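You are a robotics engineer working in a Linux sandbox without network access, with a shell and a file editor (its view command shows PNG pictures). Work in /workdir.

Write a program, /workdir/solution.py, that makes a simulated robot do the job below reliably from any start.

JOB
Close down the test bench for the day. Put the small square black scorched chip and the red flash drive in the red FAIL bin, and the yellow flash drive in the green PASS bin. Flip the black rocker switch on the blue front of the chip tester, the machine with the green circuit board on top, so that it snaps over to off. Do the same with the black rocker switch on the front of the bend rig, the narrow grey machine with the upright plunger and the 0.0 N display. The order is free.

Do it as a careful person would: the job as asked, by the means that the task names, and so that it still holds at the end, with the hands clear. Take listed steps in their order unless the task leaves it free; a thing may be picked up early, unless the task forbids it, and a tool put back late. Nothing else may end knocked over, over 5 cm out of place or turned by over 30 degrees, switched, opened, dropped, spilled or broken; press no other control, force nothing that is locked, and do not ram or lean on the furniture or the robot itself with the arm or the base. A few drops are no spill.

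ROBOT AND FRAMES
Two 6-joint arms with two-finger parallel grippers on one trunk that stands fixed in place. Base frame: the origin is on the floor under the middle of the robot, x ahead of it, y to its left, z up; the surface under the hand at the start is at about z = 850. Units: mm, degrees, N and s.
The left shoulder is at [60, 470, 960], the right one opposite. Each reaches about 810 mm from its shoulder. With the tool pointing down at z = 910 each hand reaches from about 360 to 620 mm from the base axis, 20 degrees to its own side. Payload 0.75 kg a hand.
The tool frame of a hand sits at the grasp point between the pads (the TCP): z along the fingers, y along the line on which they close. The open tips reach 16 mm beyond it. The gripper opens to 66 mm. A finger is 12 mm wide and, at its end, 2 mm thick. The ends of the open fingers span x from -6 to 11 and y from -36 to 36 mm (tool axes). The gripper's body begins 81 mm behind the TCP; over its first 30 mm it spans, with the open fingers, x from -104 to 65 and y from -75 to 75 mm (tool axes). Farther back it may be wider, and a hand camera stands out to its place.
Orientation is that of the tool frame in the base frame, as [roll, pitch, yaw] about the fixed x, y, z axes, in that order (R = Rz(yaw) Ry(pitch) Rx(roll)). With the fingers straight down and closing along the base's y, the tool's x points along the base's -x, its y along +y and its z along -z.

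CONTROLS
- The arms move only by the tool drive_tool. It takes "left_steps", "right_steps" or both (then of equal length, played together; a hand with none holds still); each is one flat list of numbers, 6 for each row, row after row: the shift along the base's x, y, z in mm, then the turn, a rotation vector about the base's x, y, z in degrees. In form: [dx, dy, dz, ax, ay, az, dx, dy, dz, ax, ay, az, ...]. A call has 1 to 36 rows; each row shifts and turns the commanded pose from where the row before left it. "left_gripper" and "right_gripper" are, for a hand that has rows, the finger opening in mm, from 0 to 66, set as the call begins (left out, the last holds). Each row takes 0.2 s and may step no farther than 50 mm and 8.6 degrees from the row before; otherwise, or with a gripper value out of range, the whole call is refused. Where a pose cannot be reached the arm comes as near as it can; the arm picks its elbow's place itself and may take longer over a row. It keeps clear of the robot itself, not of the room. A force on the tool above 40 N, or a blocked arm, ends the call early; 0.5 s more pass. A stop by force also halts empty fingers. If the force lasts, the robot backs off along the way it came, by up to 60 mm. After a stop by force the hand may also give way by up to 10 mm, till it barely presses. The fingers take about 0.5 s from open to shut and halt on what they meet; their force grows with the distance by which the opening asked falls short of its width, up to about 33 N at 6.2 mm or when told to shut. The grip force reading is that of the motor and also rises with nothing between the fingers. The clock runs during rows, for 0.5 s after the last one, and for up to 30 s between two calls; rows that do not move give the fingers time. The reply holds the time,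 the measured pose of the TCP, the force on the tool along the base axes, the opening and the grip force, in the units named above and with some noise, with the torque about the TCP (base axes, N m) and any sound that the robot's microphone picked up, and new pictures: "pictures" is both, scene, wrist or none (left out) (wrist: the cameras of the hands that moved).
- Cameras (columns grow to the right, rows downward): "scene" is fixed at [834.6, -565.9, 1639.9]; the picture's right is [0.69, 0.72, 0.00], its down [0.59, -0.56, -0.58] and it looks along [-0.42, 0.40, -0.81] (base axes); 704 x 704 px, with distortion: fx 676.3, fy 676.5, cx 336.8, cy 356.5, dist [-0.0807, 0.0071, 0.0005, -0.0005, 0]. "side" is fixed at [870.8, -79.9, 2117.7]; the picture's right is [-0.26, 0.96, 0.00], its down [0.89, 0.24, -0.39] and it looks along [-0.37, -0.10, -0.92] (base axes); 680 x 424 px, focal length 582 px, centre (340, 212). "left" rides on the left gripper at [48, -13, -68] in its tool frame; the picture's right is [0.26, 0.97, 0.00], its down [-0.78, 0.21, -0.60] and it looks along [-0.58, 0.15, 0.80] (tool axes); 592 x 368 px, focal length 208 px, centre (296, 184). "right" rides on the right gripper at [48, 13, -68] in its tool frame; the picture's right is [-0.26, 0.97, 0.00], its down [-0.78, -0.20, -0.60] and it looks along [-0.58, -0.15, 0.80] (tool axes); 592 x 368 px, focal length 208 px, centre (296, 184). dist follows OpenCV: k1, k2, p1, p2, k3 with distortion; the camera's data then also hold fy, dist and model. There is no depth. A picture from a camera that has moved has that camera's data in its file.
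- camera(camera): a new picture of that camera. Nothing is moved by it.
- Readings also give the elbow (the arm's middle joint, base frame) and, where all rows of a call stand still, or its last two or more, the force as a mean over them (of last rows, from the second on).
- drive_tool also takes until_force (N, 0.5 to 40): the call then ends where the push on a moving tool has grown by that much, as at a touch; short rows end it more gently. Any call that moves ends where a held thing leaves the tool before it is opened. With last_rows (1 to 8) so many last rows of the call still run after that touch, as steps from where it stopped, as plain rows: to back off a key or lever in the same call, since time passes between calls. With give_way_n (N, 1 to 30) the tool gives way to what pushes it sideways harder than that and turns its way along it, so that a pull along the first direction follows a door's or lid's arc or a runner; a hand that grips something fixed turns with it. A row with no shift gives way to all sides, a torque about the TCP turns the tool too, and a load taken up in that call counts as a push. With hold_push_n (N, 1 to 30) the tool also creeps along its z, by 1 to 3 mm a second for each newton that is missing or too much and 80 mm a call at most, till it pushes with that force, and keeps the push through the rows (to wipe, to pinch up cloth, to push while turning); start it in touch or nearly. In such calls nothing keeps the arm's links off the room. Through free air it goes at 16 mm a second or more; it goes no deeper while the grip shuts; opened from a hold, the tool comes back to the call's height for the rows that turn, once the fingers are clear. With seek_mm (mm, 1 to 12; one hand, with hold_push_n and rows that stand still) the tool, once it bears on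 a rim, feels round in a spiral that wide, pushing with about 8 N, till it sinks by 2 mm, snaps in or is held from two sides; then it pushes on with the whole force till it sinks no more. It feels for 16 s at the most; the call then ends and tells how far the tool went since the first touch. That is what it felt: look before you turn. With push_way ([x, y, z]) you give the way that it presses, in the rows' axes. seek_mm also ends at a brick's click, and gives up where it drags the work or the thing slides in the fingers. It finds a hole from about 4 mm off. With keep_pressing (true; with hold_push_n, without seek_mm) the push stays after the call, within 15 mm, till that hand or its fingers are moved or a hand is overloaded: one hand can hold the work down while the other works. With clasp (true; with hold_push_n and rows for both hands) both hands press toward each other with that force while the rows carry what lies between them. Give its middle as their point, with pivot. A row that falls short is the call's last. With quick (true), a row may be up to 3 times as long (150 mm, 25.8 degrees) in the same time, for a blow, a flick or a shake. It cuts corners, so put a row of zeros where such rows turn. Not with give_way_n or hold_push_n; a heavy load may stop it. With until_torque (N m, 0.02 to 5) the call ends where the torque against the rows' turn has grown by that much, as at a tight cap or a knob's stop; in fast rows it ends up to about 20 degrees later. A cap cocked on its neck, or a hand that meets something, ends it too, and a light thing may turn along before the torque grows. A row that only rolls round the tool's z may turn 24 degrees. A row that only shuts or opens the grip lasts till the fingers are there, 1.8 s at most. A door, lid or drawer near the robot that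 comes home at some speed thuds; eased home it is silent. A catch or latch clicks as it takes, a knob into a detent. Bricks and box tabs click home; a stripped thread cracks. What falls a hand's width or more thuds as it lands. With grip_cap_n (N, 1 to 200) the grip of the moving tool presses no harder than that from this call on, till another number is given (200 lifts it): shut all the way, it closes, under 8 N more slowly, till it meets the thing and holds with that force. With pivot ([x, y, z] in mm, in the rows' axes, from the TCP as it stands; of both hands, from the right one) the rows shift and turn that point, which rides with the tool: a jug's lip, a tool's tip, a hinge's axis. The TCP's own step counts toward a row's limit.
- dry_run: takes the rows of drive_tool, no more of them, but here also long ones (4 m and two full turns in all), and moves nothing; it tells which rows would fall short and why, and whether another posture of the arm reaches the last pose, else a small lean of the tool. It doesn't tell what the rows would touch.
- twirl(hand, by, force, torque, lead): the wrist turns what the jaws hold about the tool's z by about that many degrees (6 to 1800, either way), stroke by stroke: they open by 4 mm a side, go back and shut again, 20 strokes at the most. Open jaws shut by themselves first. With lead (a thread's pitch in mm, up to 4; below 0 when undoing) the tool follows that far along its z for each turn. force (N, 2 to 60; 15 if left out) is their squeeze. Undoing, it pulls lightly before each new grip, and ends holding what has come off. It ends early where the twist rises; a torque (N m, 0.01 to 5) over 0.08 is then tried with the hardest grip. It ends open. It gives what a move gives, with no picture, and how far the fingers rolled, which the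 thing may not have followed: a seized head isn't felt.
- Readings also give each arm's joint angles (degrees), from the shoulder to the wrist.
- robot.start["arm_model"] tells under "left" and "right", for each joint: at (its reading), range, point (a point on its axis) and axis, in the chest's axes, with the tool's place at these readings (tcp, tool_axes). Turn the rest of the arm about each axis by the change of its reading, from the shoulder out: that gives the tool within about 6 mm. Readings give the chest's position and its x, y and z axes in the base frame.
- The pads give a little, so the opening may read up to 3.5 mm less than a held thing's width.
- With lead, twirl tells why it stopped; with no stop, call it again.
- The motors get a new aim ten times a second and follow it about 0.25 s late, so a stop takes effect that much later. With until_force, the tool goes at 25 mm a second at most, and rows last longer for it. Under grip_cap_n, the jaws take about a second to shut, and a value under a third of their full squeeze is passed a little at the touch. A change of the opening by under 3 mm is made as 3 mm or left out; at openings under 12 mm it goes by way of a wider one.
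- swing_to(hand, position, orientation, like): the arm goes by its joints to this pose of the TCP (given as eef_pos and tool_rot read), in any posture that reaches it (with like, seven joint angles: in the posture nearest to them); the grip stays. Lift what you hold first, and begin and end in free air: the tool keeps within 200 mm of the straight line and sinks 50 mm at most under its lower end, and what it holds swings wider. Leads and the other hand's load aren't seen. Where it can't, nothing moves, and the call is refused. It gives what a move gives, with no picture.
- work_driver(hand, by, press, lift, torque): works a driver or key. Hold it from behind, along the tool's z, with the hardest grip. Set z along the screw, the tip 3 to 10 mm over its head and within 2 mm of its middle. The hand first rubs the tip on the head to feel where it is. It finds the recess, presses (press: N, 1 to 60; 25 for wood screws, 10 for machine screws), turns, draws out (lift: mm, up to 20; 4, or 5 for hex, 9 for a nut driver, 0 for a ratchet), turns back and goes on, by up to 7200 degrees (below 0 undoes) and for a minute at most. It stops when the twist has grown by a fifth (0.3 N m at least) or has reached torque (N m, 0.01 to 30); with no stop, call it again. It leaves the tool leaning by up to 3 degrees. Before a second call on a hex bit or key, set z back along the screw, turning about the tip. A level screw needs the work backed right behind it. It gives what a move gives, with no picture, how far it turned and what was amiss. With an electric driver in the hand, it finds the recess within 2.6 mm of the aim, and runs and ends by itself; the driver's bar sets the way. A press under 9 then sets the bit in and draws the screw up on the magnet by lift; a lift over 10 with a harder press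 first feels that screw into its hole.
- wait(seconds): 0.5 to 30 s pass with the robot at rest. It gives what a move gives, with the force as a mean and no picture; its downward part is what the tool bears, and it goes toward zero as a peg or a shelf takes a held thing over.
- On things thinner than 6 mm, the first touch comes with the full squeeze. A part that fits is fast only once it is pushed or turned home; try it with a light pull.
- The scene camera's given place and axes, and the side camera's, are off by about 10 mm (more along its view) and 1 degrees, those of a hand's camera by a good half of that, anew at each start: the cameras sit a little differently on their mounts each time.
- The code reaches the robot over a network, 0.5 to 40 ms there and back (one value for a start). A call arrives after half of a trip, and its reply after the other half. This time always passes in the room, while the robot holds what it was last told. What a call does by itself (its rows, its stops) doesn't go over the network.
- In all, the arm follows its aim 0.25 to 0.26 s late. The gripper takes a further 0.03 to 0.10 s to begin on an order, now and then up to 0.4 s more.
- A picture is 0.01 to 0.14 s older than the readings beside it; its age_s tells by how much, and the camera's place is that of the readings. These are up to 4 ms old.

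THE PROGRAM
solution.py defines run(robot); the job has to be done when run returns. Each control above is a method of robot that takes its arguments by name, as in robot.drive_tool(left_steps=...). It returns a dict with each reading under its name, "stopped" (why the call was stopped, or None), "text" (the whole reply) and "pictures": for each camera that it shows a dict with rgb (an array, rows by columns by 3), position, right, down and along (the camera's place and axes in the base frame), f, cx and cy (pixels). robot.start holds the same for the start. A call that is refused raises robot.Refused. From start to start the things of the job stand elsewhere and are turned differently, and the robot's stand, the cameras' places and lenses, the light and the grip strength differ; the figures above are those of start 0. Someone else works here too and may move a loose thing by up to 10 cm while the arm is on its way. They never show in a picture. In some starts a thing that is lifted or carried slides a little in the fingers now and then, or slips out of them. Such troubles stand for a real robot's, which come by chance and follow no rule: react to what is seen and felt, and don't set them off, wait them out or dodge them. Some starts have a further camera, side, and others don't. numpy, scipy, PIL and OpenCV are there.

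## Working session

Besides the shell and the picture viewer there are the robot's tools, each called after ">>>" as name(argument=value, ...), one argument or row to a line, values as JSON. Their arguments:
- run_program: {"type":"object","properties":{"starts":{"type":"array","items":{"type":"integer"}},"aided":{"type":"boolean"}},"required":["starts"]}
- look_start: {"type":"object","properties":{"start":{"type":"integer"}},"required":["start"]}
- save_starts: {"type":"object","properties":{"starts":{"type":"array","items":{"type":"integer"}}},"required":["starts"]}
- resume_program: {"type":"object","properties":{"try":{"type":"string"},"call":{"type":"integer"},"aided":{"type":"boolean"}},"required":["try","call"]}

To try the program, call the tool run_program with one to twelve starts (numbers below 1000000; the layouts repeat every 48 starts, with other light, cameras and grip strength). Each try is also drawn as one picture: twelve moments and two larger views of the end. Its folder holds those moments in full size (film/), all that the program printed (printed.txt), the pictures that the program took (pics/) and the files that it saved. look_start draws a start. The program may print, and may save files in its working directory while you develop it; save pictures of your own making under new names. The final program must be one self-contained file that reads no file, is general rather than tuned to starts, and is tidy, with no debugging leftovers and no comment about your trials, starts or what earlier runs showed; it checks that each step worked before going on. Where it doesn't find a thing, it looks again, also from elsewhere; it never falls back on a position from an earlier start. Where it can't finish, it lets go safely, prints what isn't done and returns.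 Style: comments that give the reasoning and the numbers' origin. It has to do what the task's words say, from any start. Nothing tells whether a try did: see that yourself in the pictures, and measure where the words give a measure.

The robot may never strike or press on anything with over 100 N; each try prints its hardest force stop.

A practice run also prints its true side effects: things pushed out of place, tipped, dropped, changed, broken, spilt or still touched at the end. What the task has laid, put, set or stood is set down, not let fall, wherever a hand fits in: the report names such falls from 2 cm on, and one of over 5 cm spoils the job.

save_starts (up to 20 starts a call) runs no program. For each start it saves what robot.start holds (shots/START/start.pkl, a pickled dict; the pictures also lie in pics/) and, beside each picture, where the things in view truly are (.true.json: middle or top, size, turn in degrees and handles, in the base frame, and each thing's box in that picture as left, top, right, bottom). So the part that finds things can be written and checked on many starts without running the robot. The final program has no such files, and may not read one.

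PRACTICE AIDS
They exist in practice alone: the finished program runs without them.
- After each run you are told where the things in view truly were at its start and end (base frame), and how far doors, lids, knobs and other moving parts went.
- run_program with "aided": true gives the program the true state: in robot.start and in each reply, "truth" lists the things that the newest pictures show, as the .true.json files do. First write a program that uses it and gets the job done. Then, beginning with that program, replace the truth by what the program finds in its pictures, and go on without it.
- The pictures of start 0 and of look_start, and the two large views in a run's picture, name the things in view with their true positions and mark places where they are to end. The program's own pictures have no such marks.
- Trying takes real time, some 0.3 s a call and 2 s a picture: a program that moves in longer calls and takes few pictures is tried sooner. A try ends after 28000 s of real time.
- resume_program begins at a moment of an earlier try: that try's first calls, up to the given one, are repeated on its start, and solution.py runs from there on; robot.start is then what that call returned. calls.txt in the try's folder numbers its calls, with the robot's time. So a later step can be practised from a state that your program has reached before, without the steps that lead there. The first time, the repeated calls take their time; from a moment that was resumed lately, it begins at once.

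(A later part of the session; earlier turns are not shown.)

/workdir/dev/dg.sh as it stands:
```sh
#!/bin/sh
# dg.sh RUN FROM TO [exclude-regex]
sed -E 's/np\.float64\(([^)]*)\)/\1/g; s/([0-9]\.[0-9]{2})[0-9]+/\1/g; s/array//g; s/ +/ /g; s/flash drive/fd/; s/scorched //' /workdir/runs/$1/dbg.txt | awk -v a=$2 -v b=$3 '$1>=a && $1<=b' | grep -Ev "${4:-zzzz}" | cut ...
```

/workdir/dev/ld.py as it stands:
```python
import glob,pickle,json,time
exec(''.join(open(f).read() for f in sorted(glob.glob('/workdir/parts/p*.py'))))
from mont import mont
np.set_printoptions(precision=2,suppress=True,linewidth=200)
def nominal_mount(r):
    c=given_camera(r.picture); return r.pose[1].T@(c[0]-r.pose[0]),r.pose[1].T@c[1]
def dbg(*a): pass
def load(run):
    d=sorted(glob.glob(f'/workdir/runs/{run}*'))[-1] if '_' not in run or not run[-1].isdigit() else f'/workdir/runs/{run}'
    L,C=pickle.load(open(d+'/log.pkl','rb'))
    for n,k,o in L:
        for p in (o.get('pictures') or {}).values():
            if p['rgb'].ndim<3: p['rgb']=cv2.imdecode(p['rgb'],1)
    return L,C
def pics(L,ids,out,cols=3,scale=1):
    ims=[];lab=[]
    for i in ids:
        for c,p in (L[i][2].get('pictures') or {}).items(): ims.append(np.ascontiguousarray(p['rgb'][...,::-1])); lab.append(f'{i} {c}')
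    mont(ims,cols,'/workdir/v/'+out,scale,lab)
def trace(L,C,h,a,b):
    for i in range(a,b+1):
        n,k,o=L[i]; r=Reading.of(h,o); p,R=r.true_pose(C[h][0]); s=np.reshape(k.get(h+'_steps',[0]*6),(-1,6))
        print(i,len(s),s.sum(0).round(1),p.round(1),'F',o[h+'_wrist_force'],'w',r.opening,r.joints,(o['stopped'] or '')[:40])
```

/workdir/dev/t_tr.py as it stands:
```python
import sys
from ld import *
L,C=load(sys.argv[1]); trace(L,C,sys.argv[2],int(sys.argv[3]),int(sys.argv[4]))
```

>>> run_program(
  starts=[23,25,26,27,29,32,34,35,36,37,38,39],
)

```text
start 23: the program ran to its end; ended at 228 s after 151 calls; force stops 1, the hardest at 40 N; side effects: none; picture: runs/026_start23/film.png
truly, at the start (base frame, mm): chip tester power switch middle [809.0, -310.0, 888.0], turned to 7.0 degrees (shut -7.0, open 7.0); bend rig power switch middle [790.0, -542.0, 883.0], turned to 7.0 degrees (shut -7.0, open 7.0); flash drive middle [362.0, -386.0, 855.0], turned 56.0 degrees; fail bin middle [484.0, -596.0, 875.0], turned -170.0 degrees; flash drive middle [507.0, -346.0, 855.0], turned -123.0 degrees; pass bin middle [422.0, -141.0, 875.0], turned 44.0 degrees; scorched chip middle [657.0, -373.0, 852.0], turned 48.0 degrees; test board middle [628.0, -493.0, 852.0], turned -92.0 degrees; flash module middle [596.0, -636.0, 851.0], turned -90.0 degrees; flash module middle [651.0, -636.0, 851.0], turned -101.0 degrees; memory card middle [593.0, -736.0, 852.0], turned -85.0 degrees; test board middle [732.0, -507.0, 852.0], turned -99.0 degrees; test bench drives drawer middle [446.0, -258.0, 667.0], slid to 0.0 (shut 0.0, open 380.0)
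truly, at the end (base frame, mm): chip tester power switch middle [809.0, -310.0, 888.0], turned to -7.0 degrees (shut -7.0, open 7.0); bend rig power switch middle [790.0, -542.0, 883.0], turned to -7.0 degrees (shut -7.0, open 7.0); flash drive middle [495.0, -612.0, 858.0], turned -15.0 degrees; fail bin middle [484.0, -596.0, 875.0], turned -170.0 degrees; flash drive middle [419.0, -147.0, 858.0], turned -136.0 degrees; pass bin middle [422.0, -141.0, 875.0], turned 44.0 degrees; scorched chip middle [495.0, -560.0, 855.0], turned 18.0 degrees; test board middle [628.0, -493.0, 852.0], turned -92.0 degrees; flash module middle [596.0, -636.0, 851.0], turned -90.0 degrees; flash module middle [651.0, -636.0, 851.0], turned -101.0 degrees; memory card middle [593.0, -736.0, 852.0], turned -85.0 degrees; test board middle [732.0, -507.0, 852.0], turned -99.0 degrees
truly, parts that move: chip tester power switch turns from -7 (shut) to 7 (open) degrees: 7 at the start, -7 to 7 on the way, -7 at the end; bend rig power switch turns from -7 (shut) to 7 (open) degrees: 7 at the start, -7 to 7 on the way, -7 at the end; test bench drives drawer slides from 0 (shut) to 380 (open) mm: 0 at the start, 0 to 0 on the way, 0 at the end; bend rig zero button slides from 0 (shut) to 2 (open) mm: -0 at the start, -0 to -0 on the way, -0 at the end; bend rig ram slides from 0 (shut) to 20 (open) mm: -0 at the start, -0 to -0 on the way, -0 at the end; chip tester start button slides from 0 (shut) to 2 (open) mm: -0 at the start, -0 to -0 on the way, -0 at the end; chip tester test dial turns from -30 (shut) to 30 (open) degrees: -30 at the start, -30 to -30 on the way, -30 at the end; test bench modules drawer slides from 0 (shut) to 380 (open) mm: 0 at the start, 0 to 0 on the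 way, 0 at the end
The bench is closed down.

start 25: the program ran to its end; ended at 229 s after 146 calls; force stops 0; side effects: none; picture: runs/026_start25/film.png
truly, at the start (base frame, mm): chip tester power switch middle [706.0, 427.0, 888.0], turned to 7.0 degrees (shut -7.0, open 7.0); bend rig power switch middle [722.0, 195.0, 883.0], turned to 7.0 degrees (shut -7.0, open 7.0); flash drive middle [337.0, 236.0, 855.0], turned 149.0 degrees; fail bin middle [350.0, 90.0, 875.0], turned -152.0 degrees; flash drive middle [301.0, 375.0, 855.0], turned -162.0 degrees; pass bin middle [343.0, 611.0, 875.0], turned -144.0 degrees; scorched chip middle [554.0, 350.0, 852.0], turned -137.0 degrees; flash module middle [535.0, 72.0, 851.0], turned -81.0 degrees; memory card middle [547.0, -27.0, 852.0], turned -76.0 degrees; test board middle [545.0, 218.0, 852.0], turned -83.0 degrees; plastic tweezers middle [675.0, 378.0, 854.0], turned -78.0 degrees; chip tester start button middle [705.0, 471.0, 899.0], slid to -0.0 (shut 0.0, open 2.0); chip tester test dial middle [693.0, 537.0, 894.0], turned to -30.0 degrees (shut -30.0, open 30.0); flash module middle [590.0, 81.0, 851.0], turned -92.0 degrees; cleanroom wiper middle [579.0, -140.0, 853.0], its own corners [[519.0, -94.0, 851.0], [517.0, -100.0, 851.0], [522.0, -101.0, 852.0], [529.0, -97.0, 854.0]], 30% lying open; test bench drives drawer middle [339.0, 425.0, 667.0], slid to 0.0 (shut 0.0, open 380.0)
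truly, at the end (base frame, mm): chip tester power switch middle [706.0, 427.0, 888.0], turned to -7.0 degrees (shut -7.0, open 7.0); bend rig power switch middle [722.0, 195.0, 883.0], turned to -7.0 degrees (shut -7.0, open 7.0); flash drive middle [347.0, 95.0, 860.0], turned 117.0 degrees; fail bin middle [350.0, 90.0, 875.0], turned -152.0 degrees; flash drive middle [337.0, 607.0, 858.0], turned -141.0 degrees; pass bin middle [343.0, 611.0, 875.0], turned -144.0 degrees; scorched chip middle [345.0, 126.0, 855.0], turned -65.0 degrees; solid-state drive middle [603.0, -404.0, 855.0], turned 3.0 degrees; solid-state drive middle [610.0, -509.0, 855.0], turned 4.0 degrees; antistatic foam pad middle [606.0, -629.0, 863.0]; solid-state drive middle [596.0, -299.0, 855.0], turned 6.0 degrees; drive copier mode dial middle [688.0, -485.0, 891.0], turned to -60.0 degrees (shut -60.0, open 60.0); test board middle [545.0, 218.0, 852.0], turned -83.0 degrees; chip tester test dial middle [693.0, 537.0, 894.0], turned to -30.0 degrees (shut -30.0, open 30.0); chip tester start button middle [705.0, 471.0, 899.0], slid to -0.0 (shut 0.0, open 2.0); test bench drives drawer middle [339.0, 425.0, 667.0], slid to 0.0 (shut 0.0, open 380.0)
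truly, parts that move: chip tester power switch turns from -7 (shut) to 7 (open) degrees: 7 at the start, -7 to 7 on the way, -7 at the end; bend rig power switch turns from -7 (shut) to 7 (open) degrees: 7 at the start, -7 to 7 on the way, -7 at the end; chip tester start button slides from 0 (shut) to 2 (open) mm: -0 at the start, -0 to -0 on the way, -0 at the end; chip tester test dial turns from -30 (shut) to 30 (open) degrees: -30 at the start, -30 to -30 on the way, -30 at the end; test bench drives drawer slides from 0 (shut) to 380 (open) mm: 0 at the start, 0 to 0 on the way, 0 at the end; drive copier mode dial turns from -60 (shut) to 60 (open) degrees: -60 at the start, -60 to -60 on the way, -60 at the end; bend rig zero button slides from 0 (shut) to 2 (open) mm: -0 at the start, -0 to -0 on the way, -0 at the end; bend rig ram slides from 0 (shut) to 20 (open) mm: -0 at the start, -0 to -0 on the way, -0 at the end
The bench is closed down.

start 26: the program ran to its end; ended at 227 s after 148 calls; force stops 0; side effects: none; picture: runs/026_start26/film.png
truly, at the start (base frame, mm): chip tester power switch middle [708.0, 452.0, 888.0], turned to 7.0 degrees (shut -7.0, open 7.0); bend rig power switch middle [732.0, 220.0, 883.0], turned to 7.0 degrees (shut -7.0, open 7.0); flash drive middle [357.0, 291.0, 855.0], turned 147.0 degrees; fail bin middle [456.0, 147.0, 875.0], turned -8.0 degrees; flash drive middle [454.0, 312.0, 855.0], turned 82.0 degrees; pass bin middle [437.0, 505.0, 875.0], turned -112.0 degrees; scorched chip middle [593.0, 379.0, 852.0], turned 148.0 degrees; solid-state drive middle [666.0, -485.0, 855.0], turned 6.0 degrees; solid-state drive middle [655.0, -381.0, 855.0], turned 5.0 degrees;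 antistatic foam pad middle [643.0, -608.0, 863.0]; test board middle [577.0, 240.0, 852.0], turned -81.0 degrees; drive copier mode dial middle [720.0, -461.0, 891.0], turned to -60.0 degrees (shut -60.0, open 60.0); chip tester start button middle [706.0, 495.0, 899.0], slid to -0.0 (shut 0.0, open 2.0); solid-state drive middle [645.0, -276.0, 855.0], turned 8.0 degrees; chip tester test dial middle [691.0, 561.0, 894.0], turned to -30.0 degrees (shut -30.0, open 30.0); drive copier start button middle [734.0, -525.0, 896.0], slid to -0.0 (shut 0.0, open 2.0)
truly, at the end (base frame, mm): chip tester power switch middle [708.0, 452.0, 888.0], turned to -7.0 degrees (shut -7.0, open 7.0); bend rig power switch middle [732.0, 220.0, 883.0], turned to -7.0 degrees (shut -7.0, open 7.0); flash drive middle [450.0, 136.0, 858.0], turned 170.0 degrees; fail bin middle [456.0, 147.0, 875.0], turned -8.0 degrees; flash drive middle [435.0, 496.0, 858.0], turned -115.0 degrees; pass bin middle [437.0, 505.0, 875.0], turned -112.0 degrees; scorched chip middle [462.0, 182.0, 855.0], turned 175.0 degrees; solid-state drive middle [666.0, -485.0, 855.0], turned 6.0 degrees; solid-state drive middle [655.0, -381.0, 855.0], turned 5.0 degrees; antistatic foam pad middle [643.0, -608.0, 863.0]; test board middle [577.0, 240.0, 852.0], turned -81.0 degrees; chip tester test dial middle [691.0, 561.0, 894.0], turned to -30.0 degrees (shut -30.0, open 30.0); chip tester start button middle [706.0, 495.0, 899.0], slid to -0.0 (shut 0.0, open 2.0); drive copier mode dial middle [720.0, -461.0, 891.0], turned to -60.0 degrees (shut -60.0, open 60.0); solid-state drive middle [645.0, -276.0, 855.0], turned 8.0 degrees; plastic tweezers middle [701.0, 403.0, 854.0], turned -76.0 degrees
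truly, parts that move: chip tester power switch turns from -7 (shut) to 7 (open) degrees: 7 at the start, -7 to 7 on the way, -7 at the end; bend rig power switch turns from -7 (shut) to 7 (open) degrees: 7 at the start, -7 to 7 on the way, -7 at the end; drive copier mode dial turns from -60 (shut) to 60 (open) degrees: -60 at the start, -60 to -60 on the way, -60 at the end; chip tester start button slides from 0 (shut) to 2 (open) mm: -0 at the start, -0 to -0 on the way, -0 at the end; chip tester test dial turns from -30 (shut) to 30 (open) degrees: -30 at the start, -30 to -30 on the way, -30 at the end; drive copier start button slides from 0 (shut) to 2 (open) mm: -0 at the start, -0 to -0 on the way, -0 at the end; drive copier stop button slides from 0 (shut) to 2 (open) mm: -0 at the start, -0 to -0 on the way, -0 at the end; bend rig zero button slides from 0 (shut) to 2 (open) mm: -0 at the start, -0 to -0 on the way, -0 at the end
The bench is closed down.

start 27: the program ran to its end; ended at 224 s after 148 calls; force stops 0; side effects: none; picture: runs/026_start27/film.png
truly, at the start (base frame, mm): chip tester power switch middle [715.0, -260.0, 888.0], turned to 7.0 degrees (shut -7.0, open 7.0); bend rig power switch middle [703.0, -493.0, 883.0], turned to 7.0 degrees (shut -7.0, open 7.0); flash drive middle [472.0, -250.0, 855.0], turned -172.0 degrees; fail bin middle [341.0, -511.0, 875.0], turned 60.0 degrees; flash drive middle [555.0, -284.0, 855.0], turned -119.0 degrees; pass bin middle [480.0, -84.0, 875.0], turned 176.0 degrees; scorched chip middle [497.0, -326.0, 852.0], turned 92.0 degrees; test board middle [518.0, -437.0, 852.0], turned -90.0 degrees; flash module middle [491.0, -581.0, 851.0], turned -88.0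 degrees; flash module middle [546.0, -579.0, 851.0], turned -99.0 degrees; memory card middle [491.0, -681.0, 852.0], turned -83.0 degrees; test board middle [623.0, -448.0, 852.0], turned -97.0 degrees; memory module middle [614.0, -607.0, 852.0], turned -91.0 degrees; plastic tweezers middle [666.0, -295.0, 854.0], turned -85.0 degrees; bend rig zero button middle [707.0, -452.0, 894.0], slid to -0.0 (shut 0.0, open 2.0)
truly, at the end (base frame, mm): chip tester power switch middle [715.0, -260.0, 888.0], turned to -7.0 degrees (shut -7.0, open 7.0); bend rig power switch middle [703.0, -493.0, 883.0], turned to -7.0 degrees (shut -7.0, open 7.0); flash drive middle [336.0, -516.0, 858.0], turned -129.0 degrees; fail bin middle [341.0, -511.0, 875.0], turned 60.0 degrees; flash drive middle [476.0, -89.0, 858.0], turned -154.0 degrees; pass bin middle [480.0, -84.0, 875.0], turned 176.0 degrees; scorched chip middle [379.0, -521.0, 855.0], turned 157.0 degrees; flash module middle [491.0, -581.0, 851.0], turned -88.0 degrees; test board middle [518.0, -437.0, 852.0], turned -90.0 degrees; flash module middle [546.0, -579.0, 851.0], turned -99.0 degrees; memory card middle [491.0, -681.0, 852.0], turned -83.0 degrees; test board middle [623.0, -448.0, 852.0], turned -97.0 degrees; memory module middle [614.0, -607.0, 852.0], turned -91.0 degrees; bend rig zero button middle [707.0, -452.0, 894.0], slid to -0.0 (shut 0.0, open 2.0); plastic tweezers middle [666.0, -295.0, 854.0], turned -85.0 degrees; cleanroom wiper middle [520.0, -809.0, 853.0], its own corners [[466.0, -755.0, 851.0], [464.0, -761.0, 851.0], [469.0, -763.0, 852.0], [476.0, -759.0, 854.0]], 30% lying open
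truly, parts that move: chip tester power switch turns from -7 (shut) to 7 (open) degrees: 7 at the start, -7 to 7 on the way, -7 at the end; bend rig power switch turns from -7 (shut) to 7 (open) degrees: 7 at the start, -7 to 7 on the way, -7 at the end; bend rig zero button slides from 0 (shut) to 2 (open) mm: -0 at the start, -0 to -0 on the way, -0 at the end; bend rig ram slides from 0 (shut) to 20 (open) mm: -0 at the start, -0 to -0 on the way, -0 at the end; chip tester start button slides from 0 (shut) to 2 (open) mm: -0 at the start, -0 to -0 on the way, -0 at the end; chip tester test dial turns from -30 (shut) to 30 (open) degrees: -30 at the start, -30 to -30 on the way, -30 at the end; desiccator door turns from 0 (shut) to 105 (open) degrees: 0 at the start, 0 to 0 on the way, 0 at the end; chip tester socket lid turns from 0 (shut) to 105 (open) degrees: -0 at the start, -0 to -0 on the way, -0 at the end
The bench is closed down.

start 29: the program ran to its end; ended at 223 s after 147 calls; force stops 0; side effects: none; picture: runs/026_start29/film.png
truly, at the start (base frame, mm): chip tester power switch middle [702.0, 451.0, 888.0], turned to 7.0 degrees (shut -7.0, open 7.0); bend rig power switch middle [724.0, 218.0, 883.0], turned to 7.0 degrees (shut -7.0, open 7.0); flash drive middle [247.0, 470.0, 855.0], turned 145.0 degrees; fail bin middle [392.0, 242.0, 875.0], turned -1.0 degrees; flash drive middle [426.0, 429.0, 855.0], turned 36.0 degrees; pass bin middle [459.0, 576.0, 875.0], turned 136.0 degrees; scorched chip middle [521.0, 369.0, 852.0], turned -109.0 degrees; solid-state drive middle [604.0, -490.0, 855.0], turned 5.0 degrees; solid-state drive middle [594.0, -386.0, 855.0], turned 4.0 degrees; antistatic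 foam pad middle [628.0, -609.0, 863.0]; solid-state drive middle [585.0, -281.0, 855.0], turned 7.0 degrees; drive copier mode dial middle [706.0, -463.0, 891.0], turned to -60.0 degrees (shut -60.0, open 60.0); drive copier start button middle [720.0, -526.0, 896.0], slid to -0.0 (shut 0.0, open 2.0); drive copier stop button middle [724.0, -567.0, 896.0], slid to -0.0 (shut 0.0, open 2.0); test board middle [522.0, 235.0, 852.0], turned -82.0 degrees; plastic tweezers middle [647.0, 398.0, 854.0], turned -77.0 degrees
truly, at the end (base frame, mm): chip tester power switch middle [702.0, 451.0, 888.0], turned to -7.0 degrees (shut -7.0, open 7.0); bend rig power switch middle [724.0, 218.0, 883.0], turned to -7.0 degrees (shut -7.0, open 7.0); flash drive middle [385.0, 230.0, 858.0], turned 175.0 degrees; fail bin middle [392.0, 242.0, 875.0], turned -1.0 degrees; flash drive middle [462.0, 570.0, 858.0], turned -45.0 degrees; pass bin middle [459.0, 576.0, 875.0], turned 136.0 degrees; scorched chip middle [406.0, 277.0, 855.0], turned -102.0 degrees; solid-state drive middle [604.0, -490.0, 855.0], turned 5.0 degrees; solid-state drive middle [594.0, -386.0, 855.0], turned 4.0 degrees; test board middle [522.0, 235.0, 852.0], turned -82.0 degrees; solid-state drive middle [585.0, -281.0, 855.0], turned 7.0 degrees; antistatic foam pad middle [628.0, -609.0, 863.0]; plastic tweezers middle [647.0, 398.0, 854.0], turned -77.0 degrees; chip tester test dial middle [686.0, 560.0, 894.0], turned to -30.0 degrees (shut -30.0, open 30.0); chip tester start button middle [701.0, 494.0, 899.0], slid to -0.0 (shut 0.0, open 2.0); drive copier mode dial middle [706.0, -463.0, 891.0], turned to -60.0 degrees (shut -60.0, open 60.0)
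truly, parts that move: chip tester power switch turns from -7 (shut) to 7 (open) degrees: 7 at the start, -7 to 7 on the way, -7 at the end; bend rig power switch turns from -7 (shut) to 7 (open) degrees: 7 at the start, -7 to 7 on the way, -7 at the end; drive copier mode dial turns from -60 (shut) to 60 (open) degrees: -60 at the start, -60 to -60 on the way, -60 at the end; drive copier start button slides from 0 (shut) to 2 (open) mm: -0 at the start, -0 to -0 on the way, -0 at the end; drive copier stop button slides from 0 (shut) to 2 (open) mm: -0 at the start, -0 to -0 on the way, -0 at the end; chip tester test dial turns from -30 (shut) to 30 (open) degrees: -30 at the start, -30 to -30 on the way, -30 at the end; chip tester start button slides from 0 (shut) to 2 (open) mm: -0 at the start, -0 to -0 on the way, -0 at the end; bend rig zero button slides from 0 (shut) to 2 (open) mm: -0 at the start, -0 to -0 on the way, -0 at the end
Setback: the scorched chip left the fingers.
Not done: the scorched chip fell into its bin instead of being set down.

start 32: the program ran to its end; ended at 285 s after 172 calls; force stops 0; side effects: none; picture: runs/026_start32/film.png
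truly, at the start (base frame, mm): chip tester power switch middle [726.0, -150.0, 888.0], turned to 7.0 degrees (shut -7.0, open 7.0); bend rig power switch middle [709.0, -383.0, 883.0], turned to 7.0 degrees (shut -7.0, open 7.0); flash drive middle [329.0, -40.0, 855.0], turned -176.0 degrees; fail bin middle [419.0, -276.0, 875.0], turned 86.0 degrees; flash drive middle [491.0, -149.0, 855.0], turned 91.0 degrees; pass bin middle [321.0, 94.0, 875.0], turned -99.0 degrees; scorched chip middle [573.0, -218.0, 852.0], turned -99.0 degrees; test board middle [557.0, -336.0, 852.0], turned -91.0 degrees; flash module middle [526.0, -480.0, 851.0], turned -89.0 degrees; flash module middle [582.0, -479.0, 851.0], turned -100.0 degrees; memory card middle [524.0, -580.0, 852.0], turned -84.0 degrees; test bench drives drawer middle [362.0, -102.0, 667.0], slid to 0.0 (shut 0.0, open 380.0); test board middle [661.0, -349.0, 852.0], turned -98.0 degrees; log book middle [681.0, 227.0, 874.0], turned -92.0 degrees; chip tester test dial middle [728.0, -40.0, 894.0], turned to -30.0 degrees (shut -30.0, open 30.0); memory module middle [650.0, -508.0, 852.0], turned -92.0 degrees
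truly, at the end (base frame, mm): chip tester power switch middle [726.0, -150.0, 888.0], turned to -7.0 degrees (shut -7.0, open 7.0); bend rig power switch middle [709.0, -383.0, 883.0], turned to -7.0 degrees (shut -7.0, open 7.0); flash drive middle [390.0, -278.0, 858.0], turned -151.0 degrees; fail bin middle [419.0, -276.0, 875.0], turned 86.0 degrees; flash drive middle [323.0, 103.0, 858.0], turned 84.0 degrees; pass bin middle [321.0, 94.0, 875.0], turned -99.0 degrees; scorched chip middle [456.0, -281.0, 855.0], turned -2.0 degrees; flash module middle [526.0, -480.0, 851.0], turned -89.0 degrees; memory card middle [524.0, -580.0, 852.0], turned -84.0 degrees; flash module middle [582.0, -479.0, 851.0], turned -100.0 degrees; test board middle [557.0, -336.0, 852.0], turned -91.0 degrees; cleanroom wiper middle [520.0, -695.0, 853.0], its own corners [[467.0, -640.0, 851.0], [465.0, -646.0, 851.0], [470.0, -648.0, 852.0], [477.0, -644.0, 854.0]], 30% lying open; memory module middle [650.0, -508.0, 852.0], turned -92.0 degrees; test board middle [661.0, -349.0, 852.0], turned -98.0 degrees; bend rig zero button middle [714.0, -342.0, 894.0], slid to -0.0 (shut 0.0, open 2.0); desiccator door middle [724.0, -671.0, 1114.0], turned to 0.0 degrees (shut 0.0, open 105.0)
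truly, parts that move: chip tester power switch turns from -7 (shut) to 7 (open) degrees: 7 at the start, -7 to 7 on the way, -7 at the end; bend rig power switch turns from -7 (shut) to 7 (open) degrees: 7 at the start, -7 to 7 on the way, -7 at the end; test bench drives drawer slides from 0 (shut) to 380 (open) mm: 0 at the start, 0 to 0 on the way, 0 at the end; chip tester test dial turns from -30 (shut) to 30 (open) degrees: -30 at the start, -30 to -30 on the way, -30 at the end; bend rig zero button slides from 0 (shut) to 2 (open) mm: -0 at the start, -0 to -0 on the way, -0 at the end; desiccator door turns from 0 (shut) to 105 (open) degrees: 0 at the start, 0 to 0 on the way, 0 at the end; bend rig ram slides from 0 (shut) to 20 (open) mm: -0 at the start, -0 to -0 on the way, -0 at the end; chip tester start button slides from 0 (shut) to 2 (open) mm: -0 at the start, -0 to -0 on the way, -0 at the end
The bench is closed down.

start 34: the program ran to its end; ended at 224 s after 145 calls; force stops 0; side effects: none; picture: runs/026_start34/film.png
truly, at the start (base frame, mm): chip tester power switch middle [724.0, -153.0, 888.0], turned to 7.0 degrees (shut -7.0, open 7.0); bend rig power switch middle [719.0, -386.0, 883.0], turned to 7.0 degrees (shut -7.0, open 7.0); flash drive middle [306.0, -130.0, 855.0], turned 166.0 degrees; fail bin middle [428.0, -432.0, 875.0], turned -174.0 degrees; flash drive middle [380.0, -171.0, 855.0], turned -135.0 degrees; pass bin middle [327.0, 30.0, 875.0], turned -115.0 degrees; scorched chip middle [560.0, -228.0, 852.0], turned -42.0 degrees; test board middle [562.0, -347.0, 852.0], turned -88.0 degrees; flash module middle [539.0, -492.0, 851.0], turned -86.0 degrees; log book middle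 [659.0, 222.0, 874.0], turned -89.0 degrees; log book middle [658.0, 222.0, 858.0], turned -88.0 degrees; flash module middle [594.0, -488.0, 851.0], turned -97.0 degrees; test board middle [667.0, -354.0, 852.0], turned -95.0 degrees; memory card middle [542.0, -592.0, 852.0], turned -81.0 degrees
truly, at the end (base frame, mm): chip tester power switch middle [724.0, -153.0, 888.0], turned to -7.0 degrees (shut -7.0, open 7.0); bend rig power switch middle [719.0, -386.0, 883.0], turned to -7.0 degrees (shut -7.0, open 7.0); flash drive middle [423.0, -432.0, 858.0], turned -176.0 degrees; fail bin middle [428.0, -432.0, 875.0], turned -174.0 degrees; flash drive middle [325.0, 31.0, 858.0], turned -137.0 degrees; pass bin middle [327.0, 30.0, 875.0], turned -115.0 degrees; scorched chip middle [423.0, -396.0, 855.0], turned -90.0 degrees; flash module middle [539.0, -492.0, 851.0], turned -86.0 degrees; memory card middle [542.0, -592.0, 852.0], turned -81.0 degrees; test board middle [562.0, -347.0, 852.0], turned -88.0 degrees; flash module middle [594.0, -488.0, 851.0], turned -97.0 degrees; cleanroom wiper middle [547.0, -707.0, 853.0], its own corners [[491.0, -656.0, 851.0], [489.0, -661.0, 851.0], [494.0, -663.0, 852.0], [501.0, -659.0, 854.0]], 30% lying open; memory module middle [664.0, -514.0, 852.0], turned -89.0 degrees; test board middle [667.0, -354.0, 852.0], turned -95.0 degrees; bend rig zero button middle [722.0, -344.0, 894.0], slid to -0.0 (shut 0.0, open 2.0); log book middle [659.0, 222.0, 874.0], turned -89.0 degrees
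truly, parts that move: chip tester power switch turns from -7 (shut) to 7 (open) degrees: 7 at the start, -7 to 7 on the way, -7 at the end; bend rig power switch turns from -7 (shut) to 7 (open) degrees: 7 at the start, -7 to 7 on the way, -7 at the end; bend rig zero button slides from 0 (shut) to 2 (open) mm: -0 at the start, -0 to -0 on the way, -0 at the end; bend rig ram slides from 0 (shut) to 20 (open) mm: -0 at the start, -0 to -0 on the way, -0 at the end; chip tester start button slides from 0 (shut) to 2 (open) mm: -0 at the start, -0 to -0 on the way, -0 at the end; chip tester test dial turns from -30 (shut) to 30 (open) degrees: -30 at the start, -30 to -30 on the way, -30 at the end; desiccator door turns from 0 (shut) to 105 (open) degrees: 0 at the start, 0 to 0 on the way, 0 at the end; test bench drives drawer slides from 0 (shut) to 380 (open) mm: 0 at the start, 0 to 0 on the way, 0 at the end
The bench is closed down.

start 35: the program ran to its end; ended at 518 s after 305 calls; force stops 0; side effects: chip d tipped; chip d was dropped, not set down; scorched chip was let fall 6 cm into its place; picture: runs/026_start35/film.png
truly, at the start (base frame, mm): chip tester power switch middle [731.0, 419.0, 888.0], turned to 7.0 degrees (shut -7.0, open 7.0); bend rig power switch middle [754.0, 187.0, 883.0], turned to 7.0 degrees (shut -7.0, open 7.0); flash drive middle [474.0, 241.0, 855.0], turned 158.0 degrees; fail bin middle [418.0, 99.0, 875.0], turned -65.0 degrees; flash drive middle [408.0, 304.0, 855.0], turned 75.0 degrees; pass bin middle [327.0, 458.0, 875.0], turned 148.0 degrees; scorched chip middle [587.0, 336.0, 852.0], turned -9.0 degrees; flash module middle [559.0, 46.0, 851.0], turned -80.0 degrees; memory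 card middle [573.0, -53.0, 852.0], turned -75.0 degrees; flash module middle [613.0, 56.0, 851.0], turned -91.0 degrees; test board middle [565.0, 192.0, 852.0], turned -82.0 degrees; cleanroom wiper middle [619.0, -152.0, 853.0], its own corners [[558.0, -107.0, 851.0], [557.0, -112.0, 851.0], [561.0, -114.0, 852.0], [568.0, -109.0, 854.0]], 30% lying open; memory module middle [685.0, 38.0, 852.0], turned -83.0 degrees; chip tester test dial middle [715.0, 529.0, 894.0], turned to -30.0 degrees (shut -30.0, open 30.0); chip tester start button middle [729.0, 463.0, 899.0], slid to -0.0 (shut 0.0, open 2.0); plastic tweezers middle [690.0, 355.0, 854.0], turned -77.0 degrees
truly, at the end (base frame, mm): chip tester power switch middle [731.0, 419.0, 888.0], turned to -7.0 degrees (shut -7.0, open 7.0); bend rig power switch middle [754.0, 187.0, 883.0], turned to -7.0 degrees (shut -7.0, open 7.0); flash drive middle [414.0, 99.0, 858.0], turned 149.0 degrees; fail bin middle [418.0, 99.0, 875.0], turned -65.0 degrees; flash drive middle [321.0, 462.0, 858.0], turned 146.0 degrees; pass bin middle [327.0, 458.0, 875.0], turned 148.0 degrees; scorched chip middle [562.0, 119.0, 853.0], turned 137.0 degrees; solid-state drive middle [639.0, -429.0, 855.0], turned 4.0 degrees; solid-state drive middle [649.0, -533.0, 855.0], turned 5.0 degrees; solid-state drive middle [629.0, -324.0, 855.0], turned 7.0 degrees; chip tester test dial middle [715.0, 529.0, 894.0], turned to -30.0 degrees (shut -30.0, open 30.0); antistatic foam pad middle [659.0, -640.0, 863.0]; test board middle [565.0, 192.0, 852.0], turned -82.0 degrees; chip tester start button middle [729.0, 463.0, 899.0], slid to -0.0 (shut 0.0, open 2.0); plastic tweezers middle [690.0, 355.0, 854.0], turned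 -77.0 degrees; drive copier mode dial middle [737.0, -494.0, 891.0], turned to -60.0 degrees (shut -60.0, open 60.0)
truly, parts that move: chip tester power switch turns from -7 (shut) to 7 (open) degrees: 7 at the start, -7 to 7 on the way, -7 at the end; bend rig power switch turns from -7 (shut) to 7 (open) degrees: 7 at the start, -7 to 7 on the way, -7 at the end; chip tester test dial turns from -30 (shut) to 30 (open) degrees: -30 at the start, -30 to -30 on the way, -30 at the end; chip tester start button slides from 0 (shut) to 2 (open) mm: -0 at the start, -0 to -0 on the way, -0 at the end; drive copier mode dial turns from -60 (shut) to 60 (open) degrees: -60 at the start, -60 to -60 on the way, -60 at the end; bend rig zero button slides from 0 (shut) to 2 (open) mm: -0 at the start, -0 to -0 on the way, -0 at the end; bend rig ram slides from 0 (shut) to 20 (open) mm: -0 at the start, -0 to -0 on the way, -0 at the end; chip tester socket lid turns from 0 (shut) to 105 (open) degrees: -0 at the start, -0 to -0 on the way, -0 at the end
Setback: the scorched chip left the fingers.
Setback: the scorched chip is not where it was thought to be.
Setback: the scorched chip is not where it was thought to be.
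Setback: the scorched chip is not where it was thought to be.
Setback: the scorched chip is not where it was thought to be.
Setback: the scorched chip is not where it was thought to be.
Setback: the scorched chip is not where it was thought to be.
Setback: the scorched chip is not to be seen.
Setback: the left hand had no room to take the scorched chip.
Setback: the left hand had no room to take the scorched chip.
Setback: the left hand had no room to take the scorched chip.
Setback: the left hand had no room to take the scorched chip.
Setback: the left hand had no room to take the scorched chip.
Setback: the left hand had no room to take the scorched chip.
Setback: the left hand had no room to take the scorched chip.
Setback: the left hand had no room to take the scorched chip.
Setback: the left hand had no room to take the scorched chip.
Setback: the left hand had no room to take the scorched chip.
Setback: the left hand had no room to take the scorched chip.
Setback: the left hand had no room to take the scorched chip.
Setback: the left hand had no room to take the scorched chip.
Setback: the left hand had no room to take the scorched chip.
Setback: the left hand had no room to take the scorched chip.
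Setback: the left hand had no room to take the scorched chip.
Not done: the scorched chip is not seen in the FAIL bin.

start 36: the program ran to its end; ended at 227 s after 146 calls; force stops 0; side effects: none; picture: runs/026_start36/film.png
truly, at the start (base frame, mm): chip tester power switch middle [709.0, 427.0, 888.0], turned to 7.0 degrees (shut -7.0, open 7.0); bend rig power switch middle [730.0, 195.0, 883.0], turned to 7.0 degrees (shut -7.0, open 7.0); flash drive middle [469.0, 269.0, 855.0], turned 82.0 degrees; fail bin middle [370.0, 104.0, 875.0], turned -130.0 degrees; flash drive middle [487.0, 368.0, 855.0], turned 163.0 degrees; pass bin middle [448.0, 524.0, 875.0], turned -27.0 degrees; scorched chip middle [565.0, 327.0, 852.0], turned 59.0 degrees; flash module middle [534.0, 67.0, 851.0], turned -80.0 degrees; memory card middle [548.0, -32.0, 852.0], turned -75.0 degrees; test board middle [541.0, 213.0, 852.0], turned -82.0 degrees; flash module middle [588.0, 77.0, 851.0], turned -91.0 degrees; plastic tweezers middle [667.0, 375.0, 854.0], turned -77.0 degrees; cleanroom wiper middle [595.0, -144.0, 853.0], its own corners [[534.0, -99.0, 851.0], [532.0, -104.0, 851.0], [537.0, -106.0, 852.0], [544.0, -101.0, 854.0]], 30% lying open; chip tester start button middle [707.0, 470.0, 899.0], slid to -0.0 (shut 0.0, open 2.0); test board middle [646.0, 218.0, 852.0], turned -89.0 degrees; chip tester test dial middle [693.0, 536.0, 894.0], turned to -30.0 degrees (shut -30.0, open 30.0)
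truly, at the end (base frame, mm): chip tester power switch middle [709.0, 427.0, 888.0], turned to -7.0 degrees (shut -7.0, open 7.0); bend rig power switch middle [730.0, 195.0, 883.0], turned to -7.0 degrees (shut -7.0, open 7.0); flash drive middle [367.0, 118.0, 858.0], turned 55.0 degrees; fail bin middle [370.0, 104.0, 875.0], turned -130.0 degrees; flash drive middle [442.0, 529.0, 858.0], turned 127.0 degrees; pass bin middle [448.0, 524.0, 875.0], turned -27.0 degrees; scorched chip middle [400.0, 101.0, 855.0], turned -21.0 degrees; solid-state drive middle [613.0, -408.0, 855.0], turned 4.0 degrees; solid-state drive middle [622.0, -513.0, 855.0], turned 5.0 degrees; solid-state drive middle [603.0, -303.0, 855.0], turned 7.0 degrees; test board middle [541.0, 213.0, 852.0], turned -82.0 degrees; antistatic foam pad middle [633.0, -632.0, 863.0]; chip tester test dial middle [693.0, 536.0, 894.0], turned to -30.0 degrees (shut -30.0, open 30.0); plastic tweezers middle [667.0, 375.0, 854.0], turned -77.0 degrees; chip tester start button middle [707.0, 470.0, 899.0], slid to -0.0 (shut 0.0, open 2.0); drive copier mode dial middle [711.0, -486.0, 891.0], turned to -60.0 degrees (shut -60.0, open 60.0)
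truly, parts that move: chip tester power switch turns from -7 (shut) to 7 (open) degrees: 7 at the start, -7 to 7 on the way, -7 at the end; bend rig power switch turns from -7 (shut) to 7 (open) degrees: 7 at the start, -7 to 7 on the way, -7 at the end; chip tester start button slides from 0 (shut) to 2 (open) mm: -0 at the start, -0 to -0 on the way, -0 at the end; chip tester test dial turns from -30 (shut) to 30 (open) degrees: -30 at the start, -30 to -30 on the way, -30 at the end; bend rig zero button slides from 0 (shut) to 2 (open) mm: -0 at the start, -0 to -0 on the way, -0 at the end; bend rig ram slides from 0 (shut) to 20 (open) mm: -0 at the start, -0 to -0 on the way, -0 at the end; chip tester socket lid turns from 0 (shut) to 105 (open) degrees: -0 at the start, -0 to -0 on the way, -0 at the end; drive copier mode dial turns from -60 (shut) to 60 (open) degrees: -60 at the start, -60 to -60 on the way, -60 at the end
The bench is closed down.

start 37: the program ran to its end; ended at 236 s after 150 calls; force stops 0; side effects: none; picture: runs/026_start37/film.png
truly, at the start (base frame, mm): chip tester power switch middle [738.0, -150.0, 888.0], turned to 7.0 degrees (shut -7.0, open 7.0); bend rig power switch middle [756.0, -382.0, 883.0], turned to 7.0 degrees (shut -7.0, open 7.0); flash drive middle [364.0, -296.0, 855.0], turned 136.0 degrees; fail bin middle [365.0, -466.0, 875.0], turned -75.0 degrees; flash drive middle [428.0, -163.0, 855.0], turned 143.0 degrees; pass bin middle [343.0, 17.0, 875.0], turned -62.0 degrees; scorched chip middle [582.0, -245.0, 852.0], turned -54.0 degrees; test board middle [550.0, -363.0, 852.0], turned -82.0 degrees; flash module middle [542.0, -509.0, 851.0], turned -80.0 degrees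; test bench drives drawer middle [371.0, -157.0, 667.0], slid to 0.0 (shut 0.0, open 380.0); flash module middle [596.0, -500.0, 851.0], turned -91.0 degrees; memory card middle [555.0, -608.0, 852.0], turned -75.0 degrees; log book middle [636.0, 217.0, 874.0], turned -84.0 degrees; log book middle [635.0, 217.0, 858.0], turned -83.0 degrees; chip tester test dial middle [723.0, -40.0, 894.0], turned to -30.0 degrees (shut -30.0, open 30.0)
truly, at the end (base frame, mm): chip tester power switch middle [738.0, -150.0, 888.0], turned to -7.0 degrees (shut -7.0, open 7.0); bend rig power switch middle [756.0, -382.0, 883.0], turned to -7.0 degrees (shut -7.0, open 7.0); flash drive middle [363.0, -458.0, 858.0], turned 106.0 degrees; fail bin middle [365.0, -466.0, 875.0], turned -75.0 degrees; flash drive middle [334.0, 4.0, 858.0], turned -89.0 degrees; pass bin middle [343.0, 17.0, 875.0], turned -62.0 degrees; scorched chip middle [402.0, -456.0, 855.0], turned -165.0 degrees; flash module middle [542.0, -509.0, 851.0], turned -80.0 degrees; test board middle [550.0, -363.0, 852.0], turned -82.0 degrees; flash module middle [596.0, -500.0, 851.0], turned -91.0 degrees; memory card middle [555.0, -608.0, 852.0], turned -75.0 degrees; test board middle [655.0, -359.0, 852.0], turned -89.0 degrees; memory module middle [668.0, -519.0, 852.0], turned -83.0 degrees; log book middle [636.0, 217.0, 874.0], turned -84.0 degrees; log book middle [635.0, 217.0, 858.0], turned -83.0 degrees; cleanroom wiper middle [617.0, -719.0, 853.0], its own corners [[556.0, -673.0, 851.0], [555.0, -679.0, 851.0], [560.0, -680.0, 852.0], [566.0, -676.0, 854.0]], 30% lying open
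truly, parts that move: chip tester power switch turns from -7 (shut) to 7 (open) degrees: 7 at the start, -7 to 7 on the way, -7 at the end; bend rig power switch turns from -7 (shut) to 7 (open) degrees: 7 at the start, -7 to 7 on the way, -7 at the end; test bench drives drawer slides from 0 (shut) to 380 (open) mm: 0 at the start, 0 to 0 on the way, 0 at the end; chip tester test dial turns from -30 (shut) to 30 (open) degrees: -30 at the start, -30 to -30 on the way, -30 at the end; bend rig zero button slides from 0 (shut) to 2 (open) mm: -0 at the start, -0 to -0 on the way, -0 at the end; bend rig ram slides from 0 (shut) to 20 (open) mm: -0 at the start, -0 to -0 on the way, -0 at the end; chip tester start button slides from 0 (shut) to 2 (open) mm: -0 at the start, -0 to -0 on the way, -0 at the end; desiccator door turns from 0 (shut) to 105 (open) degrees: 0 at the start, 0 to 0 on the way, 0 at the end
The bench is closed down.

start 38: the program ran to its end; ended at 289 s after 177 calls; force stops 0; side effects: none; picture: runs/026_start38/film.png
truly, at the start (base frame, mm): chip tester power switch middle [704.0, 84.0, 888.0], turned to 7.0 degrees (shut -7.0, open 7.0); bend rig power switch middle [705.0, -149.0, 883.0], turned to 7.0 degrees (shut -7.0, open 7.0); flash drive middle [315.0, 109.0, 855.0], turned 106.0 degrees; fail bin middle [318.0, -240.0, 875.0], turned -148.0 degrees; flash drive middle [437.0, 156.0, 855.0], turned 20.0 degrees; pass bin middle [317.0, 307.0, 875.0], turned 32.0 degrees; scorched chip middle [499.0, 28.0, 852.0], turned 82.0 degrees; flash module middle [484.0, -259.0, 851.0], turned -85.0 degrees; test board middle [504.0, -114.0, 852.0], turned -87.0 degrees; flash module middle [539.0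, -254.0, 851.0], turned -96.0 degrees; memory card middle [490.0, -359.0, 852.0], turned -80.0 degrees; test board middle [609.0, -119.0, 852.0], turned -94.0 degrees; memory module middle [609.0, -279.0, 852.0], turned -88.0 degrees; chip tester test dial middle [698.0, 194.0, 894.0], turned to -30.0 degrees (shut -30.0, open 30.0); plastic tweezers middle [643.0, 36.0, 854.0], turned -82.0 degrees; bend rig zero button middle [707.0, -108.0, 894.0], slid to -0.0 (shut 0.0, open 2.0)
truly, at the end (base frame, mm): chip tester power switch middle [704.0, 84.0, 888.0], turned to -7.0 degrees (shut -7.0, open 7.0); bend rig power switch middle [705.0, -149.0, 883.0], turned to -7.0 degrees (shut -7.0, open 7.0); flash drive middle [323.0, -240.0, 860.0], turned -4.0 degrees; fail bin middle [318.0, -240.0, 875.0], turned -148.0 degrees; flash drive middle [314.0, 303.0, 858.0], turned -123.0 degrees; pass bin middle [317.0, 307.0, 875.0], turned 32.0 degrees; scorched chip middle [315.0, -216.0, 855.0], turned 47.0 degrees; memory card middle [490.0, -359.0, 852.0], turned -80.0 degrees; cleanroom wiper middle [540.0, -475.0, 853.0], its own corners [[483.0, -424.0, 851.0], [482.0, -430.0, 851.0], [486.0, -431.0, 852.0], [493.0, -427.0, 854.0]], 30% lying open; solid-state drive middle [521.0, -634.0, 855.0], turned 2.0 degrees; log book middle [631.0, 457.0, 874.0], turned -88.0 degrees; flash module middle [484.0, -259.0, 851.0], turned -85.0 degrees; log book middle [630.0, 457.0, 858.0], turned -87.0 degrees; flash module middle [539.0, -254.0, 851.0], turned -96.0 degrees; solvent dispenser middle [631.0, -619.0, 894.0], turned -90.0 degrees; antistatic brush middle [650.0, -463.0, 857.0], turned -87.0 degrees
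truly, parts that move: chip tester power switch turns from -7 (shut) to 7 (open) degrees: 7 at the start, -7 to 7 on the way, -7 at the end; bend rig power switch turns from -7 (shut) to 7 (open) degrees: 7 at the start, -7 to 7 on the way, -7 at the end; chip tester test dial turns from -30 (shut) to 30 (open) degrees: -30 at the start, -30 to -30 on the way, -30 at the end; bend rig zero button slides from 0 (shut) to 2 (open) mm: -0 at the start, -0 to -0 on the way, -0 at the end; chip tester start button slides from 0 (shut) to 2 (open) mm: -0 at the start, -0 to -0 on the way, -0 at the end; test bench drives drawer slides from 0 (shut) to 380 (open) mm: 0 at the start, 0 to 0 on the way, 0 at the end; desiccator door turns from 0 (shut) to 105 (open) degrees: 0 at the start, 0 to 0 on the way, 0 at the end; chip tester socket lid turns from 0 (shut) to 105 (open) degrees: -0 at the start, -0 to -0 on the way, -0 at the end
The bench is closed down.

start 39: the program ran to its end; ended at 248 s after 155 calls; force stops 0; side effects: none; picture: runs/026_start39/film.png
truly, at the start (base frame, mm): chip tester power switch middle [744.0, 478.0, 888.0], turned to 7.0 degrees (shut -7.0, open 7.0); bend rig power switch middle [765.0, 246.0, 883.0], turned to 7.0 degrees (shut -7.0, open 7.0); flash drive middle [464.0, 502.0, 855.0], turned -75.0 degrees; fail bin middle [403.0, 96.0, 875.0], turned -55.0 degrees; flash drive middle [507.0, 343.0, 855.0], turned -100.0 degrees; pass bin middle [362.0, 686.0, 875.0], turned -119.0 degrees; scorched chip middle [579.0, 413.0, 852.0], turned 159.0 degrees; memory card middle [613.0, 22.0, 852.0], turned -75.0 degrees; flash module middle [599.0, 121.0, 851.0], turned -80.0 degrees; test board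 middle [605.0, 267.0, 852.0], turned -82.0 degrees; cleanroom wiper middle [629.0, -93.0, 853.0], its own corners [[568.0, -47.0, 851.0], [567.0, -53.0, 851.0], [572.0, -54.0, 852.0], [578.0, -50.0, 854.0]], 30% lying open; flash module middle [653.0, 131.0, 851.0], turned -91.0 degrees; test bench drives drawer middle [377.0, 467.0, 667.0], slid to 0.0 (shut 0.0, open 380.0)
truly, at the end (base frame, mm): chip tester power switch middle [744.0, 478.0, 888.0], turned to -7.0 degrees (shut -7.0, open 7.0); bend rig power switch middle [765.0, 246.0, 883.0], turned to -7.0 degrees (shut -7.0, open 7.0); flash drive middle [396.0, 82.0, 858.0], turned -77.0 degrees; fail bin middle [403.0, 96.0, 875.0], turned -55.0 degrees; flash drive middle [369.0, 690.0, 858.0], turned 36.0 degrees; pass bin middle [362.0, 686.0, 875.0], turned -119.0 degrees; scorched chip middle [433.0, 116.0, 855.0], turned 123.0 degrees; test board middle [605.0, 267.0, 852.0], turned -82.0 degrees; antistatic foam pad middle [667.0, -581.0, 863.0]; solid-state drive middle [686.0, -459.0, 855.0], turned 5.0 degrees; test bench drives drawer middle [377.0, 467.0, 667.0], slid to 0.0 (shut 0.0, open 380.0); solid-state drive middle [677.0, -354.0, 855.0], turned 4.0 degrees; chip tester start button middle [742.0, 521.0, 899.0], slid to -0.0 (shut 0.0, open 2.0); chip tester test dial middle [728.0, 587.0, 894.0], turned to -30.0 degrees (shut -30.0, open 30.0); drive copier mode dial middle [745.0, -435.0, 891.0], turned to -60.0 degrees (shut -60.0, open 60.0); solid-state drive middle [667.0, -250.0, 855.0], turned 7.0 degrees
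truly, parts that move: chip tester power switch turns from -7 (shut) to 7 (open) degrees: 7 at the start, -7 to 7 on the way, -7 at the end; bend rig power switch turns from -7 (shut) to 7 (open) degrees: 7 at the start, -7 to 7 on the way, -7 at the end; test bench drives drawer slides from 0 (shut) to 380 (open) mm: 0 at the start, 0 to 0 on the way, 0 at the end; chip tester start button slides from 0 (shut) to 2 (open) mm: -0 at the start, -0 to -0 on the way, -0 at the end; chip tester test dial turns from -30 (shut) to 30 (open) degrees: -30 at the start, -30 to -30 on the way, -30 at the end; drive copier mode dial turns from -60 (shut) to 60 (open) degrees: -60 at the start, -60 to -60 on the way, -60 at the end; bend rig zero button slides from 0 (shut) to 2 (open) mm: -0 at the start, -0 to -0 on the way, -0 at the end; bend rig ram slides from 0 (shut) to 20 (open) mm: -0 at the start, -0 to -0 on the way, -0 at the end
The bench is closed down.
```

```bash
cd /workdir; sh dev/dg.sh 026_start29 60 76 'choice|close'; echo; sh dev/dg.sh 026_start35 58 100 'choice|close|fd|bin'; cd dev; python3 t_tr.py 026_start29 left 64 72;  python3 t_tr.py 026_start35 left 60 68
```

```text
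62 landed -1.49
64 width 25.9
66 release 41.94 [410.7 270.7 876.7] [-36.3 20.8 99.2 14.8 67.1 -31. ]
72 !!! stopped in row 5 (left hand): the held thing left the tool; the commanded pose is now the measured one None
72 landed 0.53
73 >>> Setback: the chip left the fingers.

64 landed -3.90
66 width 25.8
68 release 33.60 [450.5 113.5 876.7] [-47.5 35.7 73.7 15.2 65.4 17.4]
69 !!! stopped in row 8 (left hand): the held thing left the tool; the commanded pose is now the measured one None
70 >>> Setback: the chip left the fingers.
72 see chip [565. 23.7] 15 0.56 None
74 see chip [563.5 124.2] 51 0.54 None
74 >>> Setback: the chip is not where it was thought to be.
77 locate chip [(([557. , 31.2]), 0.61), (([558.5, 113.7]), 0.51)]
81 see chip [564.8 24. ] 11 0.57 None
83 see chip [563.8 124. ] 49 0.56 None
83 >>> Setback: the chip is not where it was thought to be.
86 locate chip [(([556.5, 126.7]), 0.52), (([558.5, 113.7]), 0.51)]
90 see chip [671.3 98.5] 6 0.52 None
92 see chip [563.8 124.5] 50 0.55 None
92 >>> Setback: the chip is not where it was thought to be.
64 4 [0. 0. 0. 0. 0. 0.] [526.6 360.9 864.1] F [8.3, -3.9, 14.2] w 25.9 [-13.1  30.6  83.4   1.   66.2   5.9] 
65 7 [-0.3  0.2 81.9  0.   0.   0. ] [521.7 363.1 916.9] F [-2.2, 0.4, -9.1] w 25.9 [-13.   28.   77.2   1.   78.1   6.1] 
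66 3 [ 0.9 -0.2 29.   0.   0.   0. ] [524.7 362.1 946.3] F [-2.2, -0.7, -9.8] w 25.9 [-13.   27.3  72.6   1.   83.4   6.2] 
67 7 [-116.7 -104.2    0.    14.3   -6.7    6.7] [409.5 258.9 956.4] F [16.2, -12.5, -0.2] w 25.9 [-38.2  15.7  90.3  16.   81.4 -29.1] 
68 1 [0. 0. 0. 0. 0. 0.] [409.5 259.  956.4] F [16.3, -11.0, -0.2] w 25.9 [-38.2  15.7  90.3  16.   81.4 -29.1] 
69 4 [ -0.1   5.3 -44.9  -0.9   0.7   0.8] [408.6 264.5 926.6] F [2.8, -3.5, 6.3] w 25.9 [-37.3  16.   95.7  15.5  74.4 -30.6] 
70 1 [0. 0. 0. 0. 0. 0.] [408.5 264.6 926.4] F [2.6, -2.9, 6.9] w 25.9 [-37.3  16.   95.7  15.5  74.4 -30.6] 
71 4 [  1.7   3.6 -35.7   0.7   1.4  -0. ] [409.5 268.3 890.7] F [1.3, -2.6, 6.8] w 25.9 [-36.6  19.3  98.1  15.5  70.  -30.8] 
72 5 [  1.2   2.4 -15.4   0.2  -0.   -0. ] [411.7 269.2 875.8] F [-2.1, 1.0, -0.6] w 0.0 [-36.4  21.1  98.6  15.9  68.1 -31.2] stopped in row 5 (left hand): the held t
60 1 [0. 0. 0. 0. 0. 0.] [589.2 340.3 880.7] F [7.1, -1.3, 5.9] w 50.8 [-13.7  43.   57.5  -1.7  78.6  -4.6] 
61 4 [ -0.3   0.3 -14.7   0.3   0.5   0. ] [589.3 341.5 865.8] F [6.1, -0.6, 6.5] w 50.8 [-13.7  44.3  57.9  -1.3  77.6  -4.6] 
62 2 [ 0.  0. -3.  0.  0.  0.] [588.5 341.8 862.8] F [6.0, -1.8, 6.0] w 50.8 [-13.7  44.3  58.5  -1.3  77.1  -4.6] 
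63 2 [ 0.  0. -3.  0.  0.  0.] [588.9 341.7 862.2] F [11.2, -1.9, 10.4] w 50.8 [-13.7  44.4  58.5  -1.3  76.9  -4.6] 
64 2 [ 0.  0. -3.  0.  0.  0.] [589.2 341.7 862.1] F [11.6, -2.7, 14.4] w 50.8 [-13.7  44.4  58.5  -1.3  76.8  -4.4] 
65 1 [0. 0. 0. 0. 0. 0.] [589.2 341.7 862.1] F [13.1, -3.3, 14.9] w 50.8 [-13.7  44.4  58.5  -1.3  76.8  -4.3] 
66 4 [0. 0. 0. 0. 0. 0.] [588.6 337.1 862.1] F [-17.4, 2.3, 6.4] w 25.8 [-14.1  44.4  58.5  -1.6  76.7  -4.9] 
67 7 [-0.   0.1 83.9  0.   0.   0. ] [586.5 340.  914.5] F [-9.0, 1.7, -8.6] w 25.8 [-13.9  44.4  48.4  -1.3  89.8  -5. ] 
68 4 [ 1.1 -0.3 31.4  0.   0.   0. ] [589.6 339.8 957.8] F [-22.5, 5.3, -9.0] w 25.8 [-13.9  44.3  40.3  -1.3  96.8  -5. ] 
```

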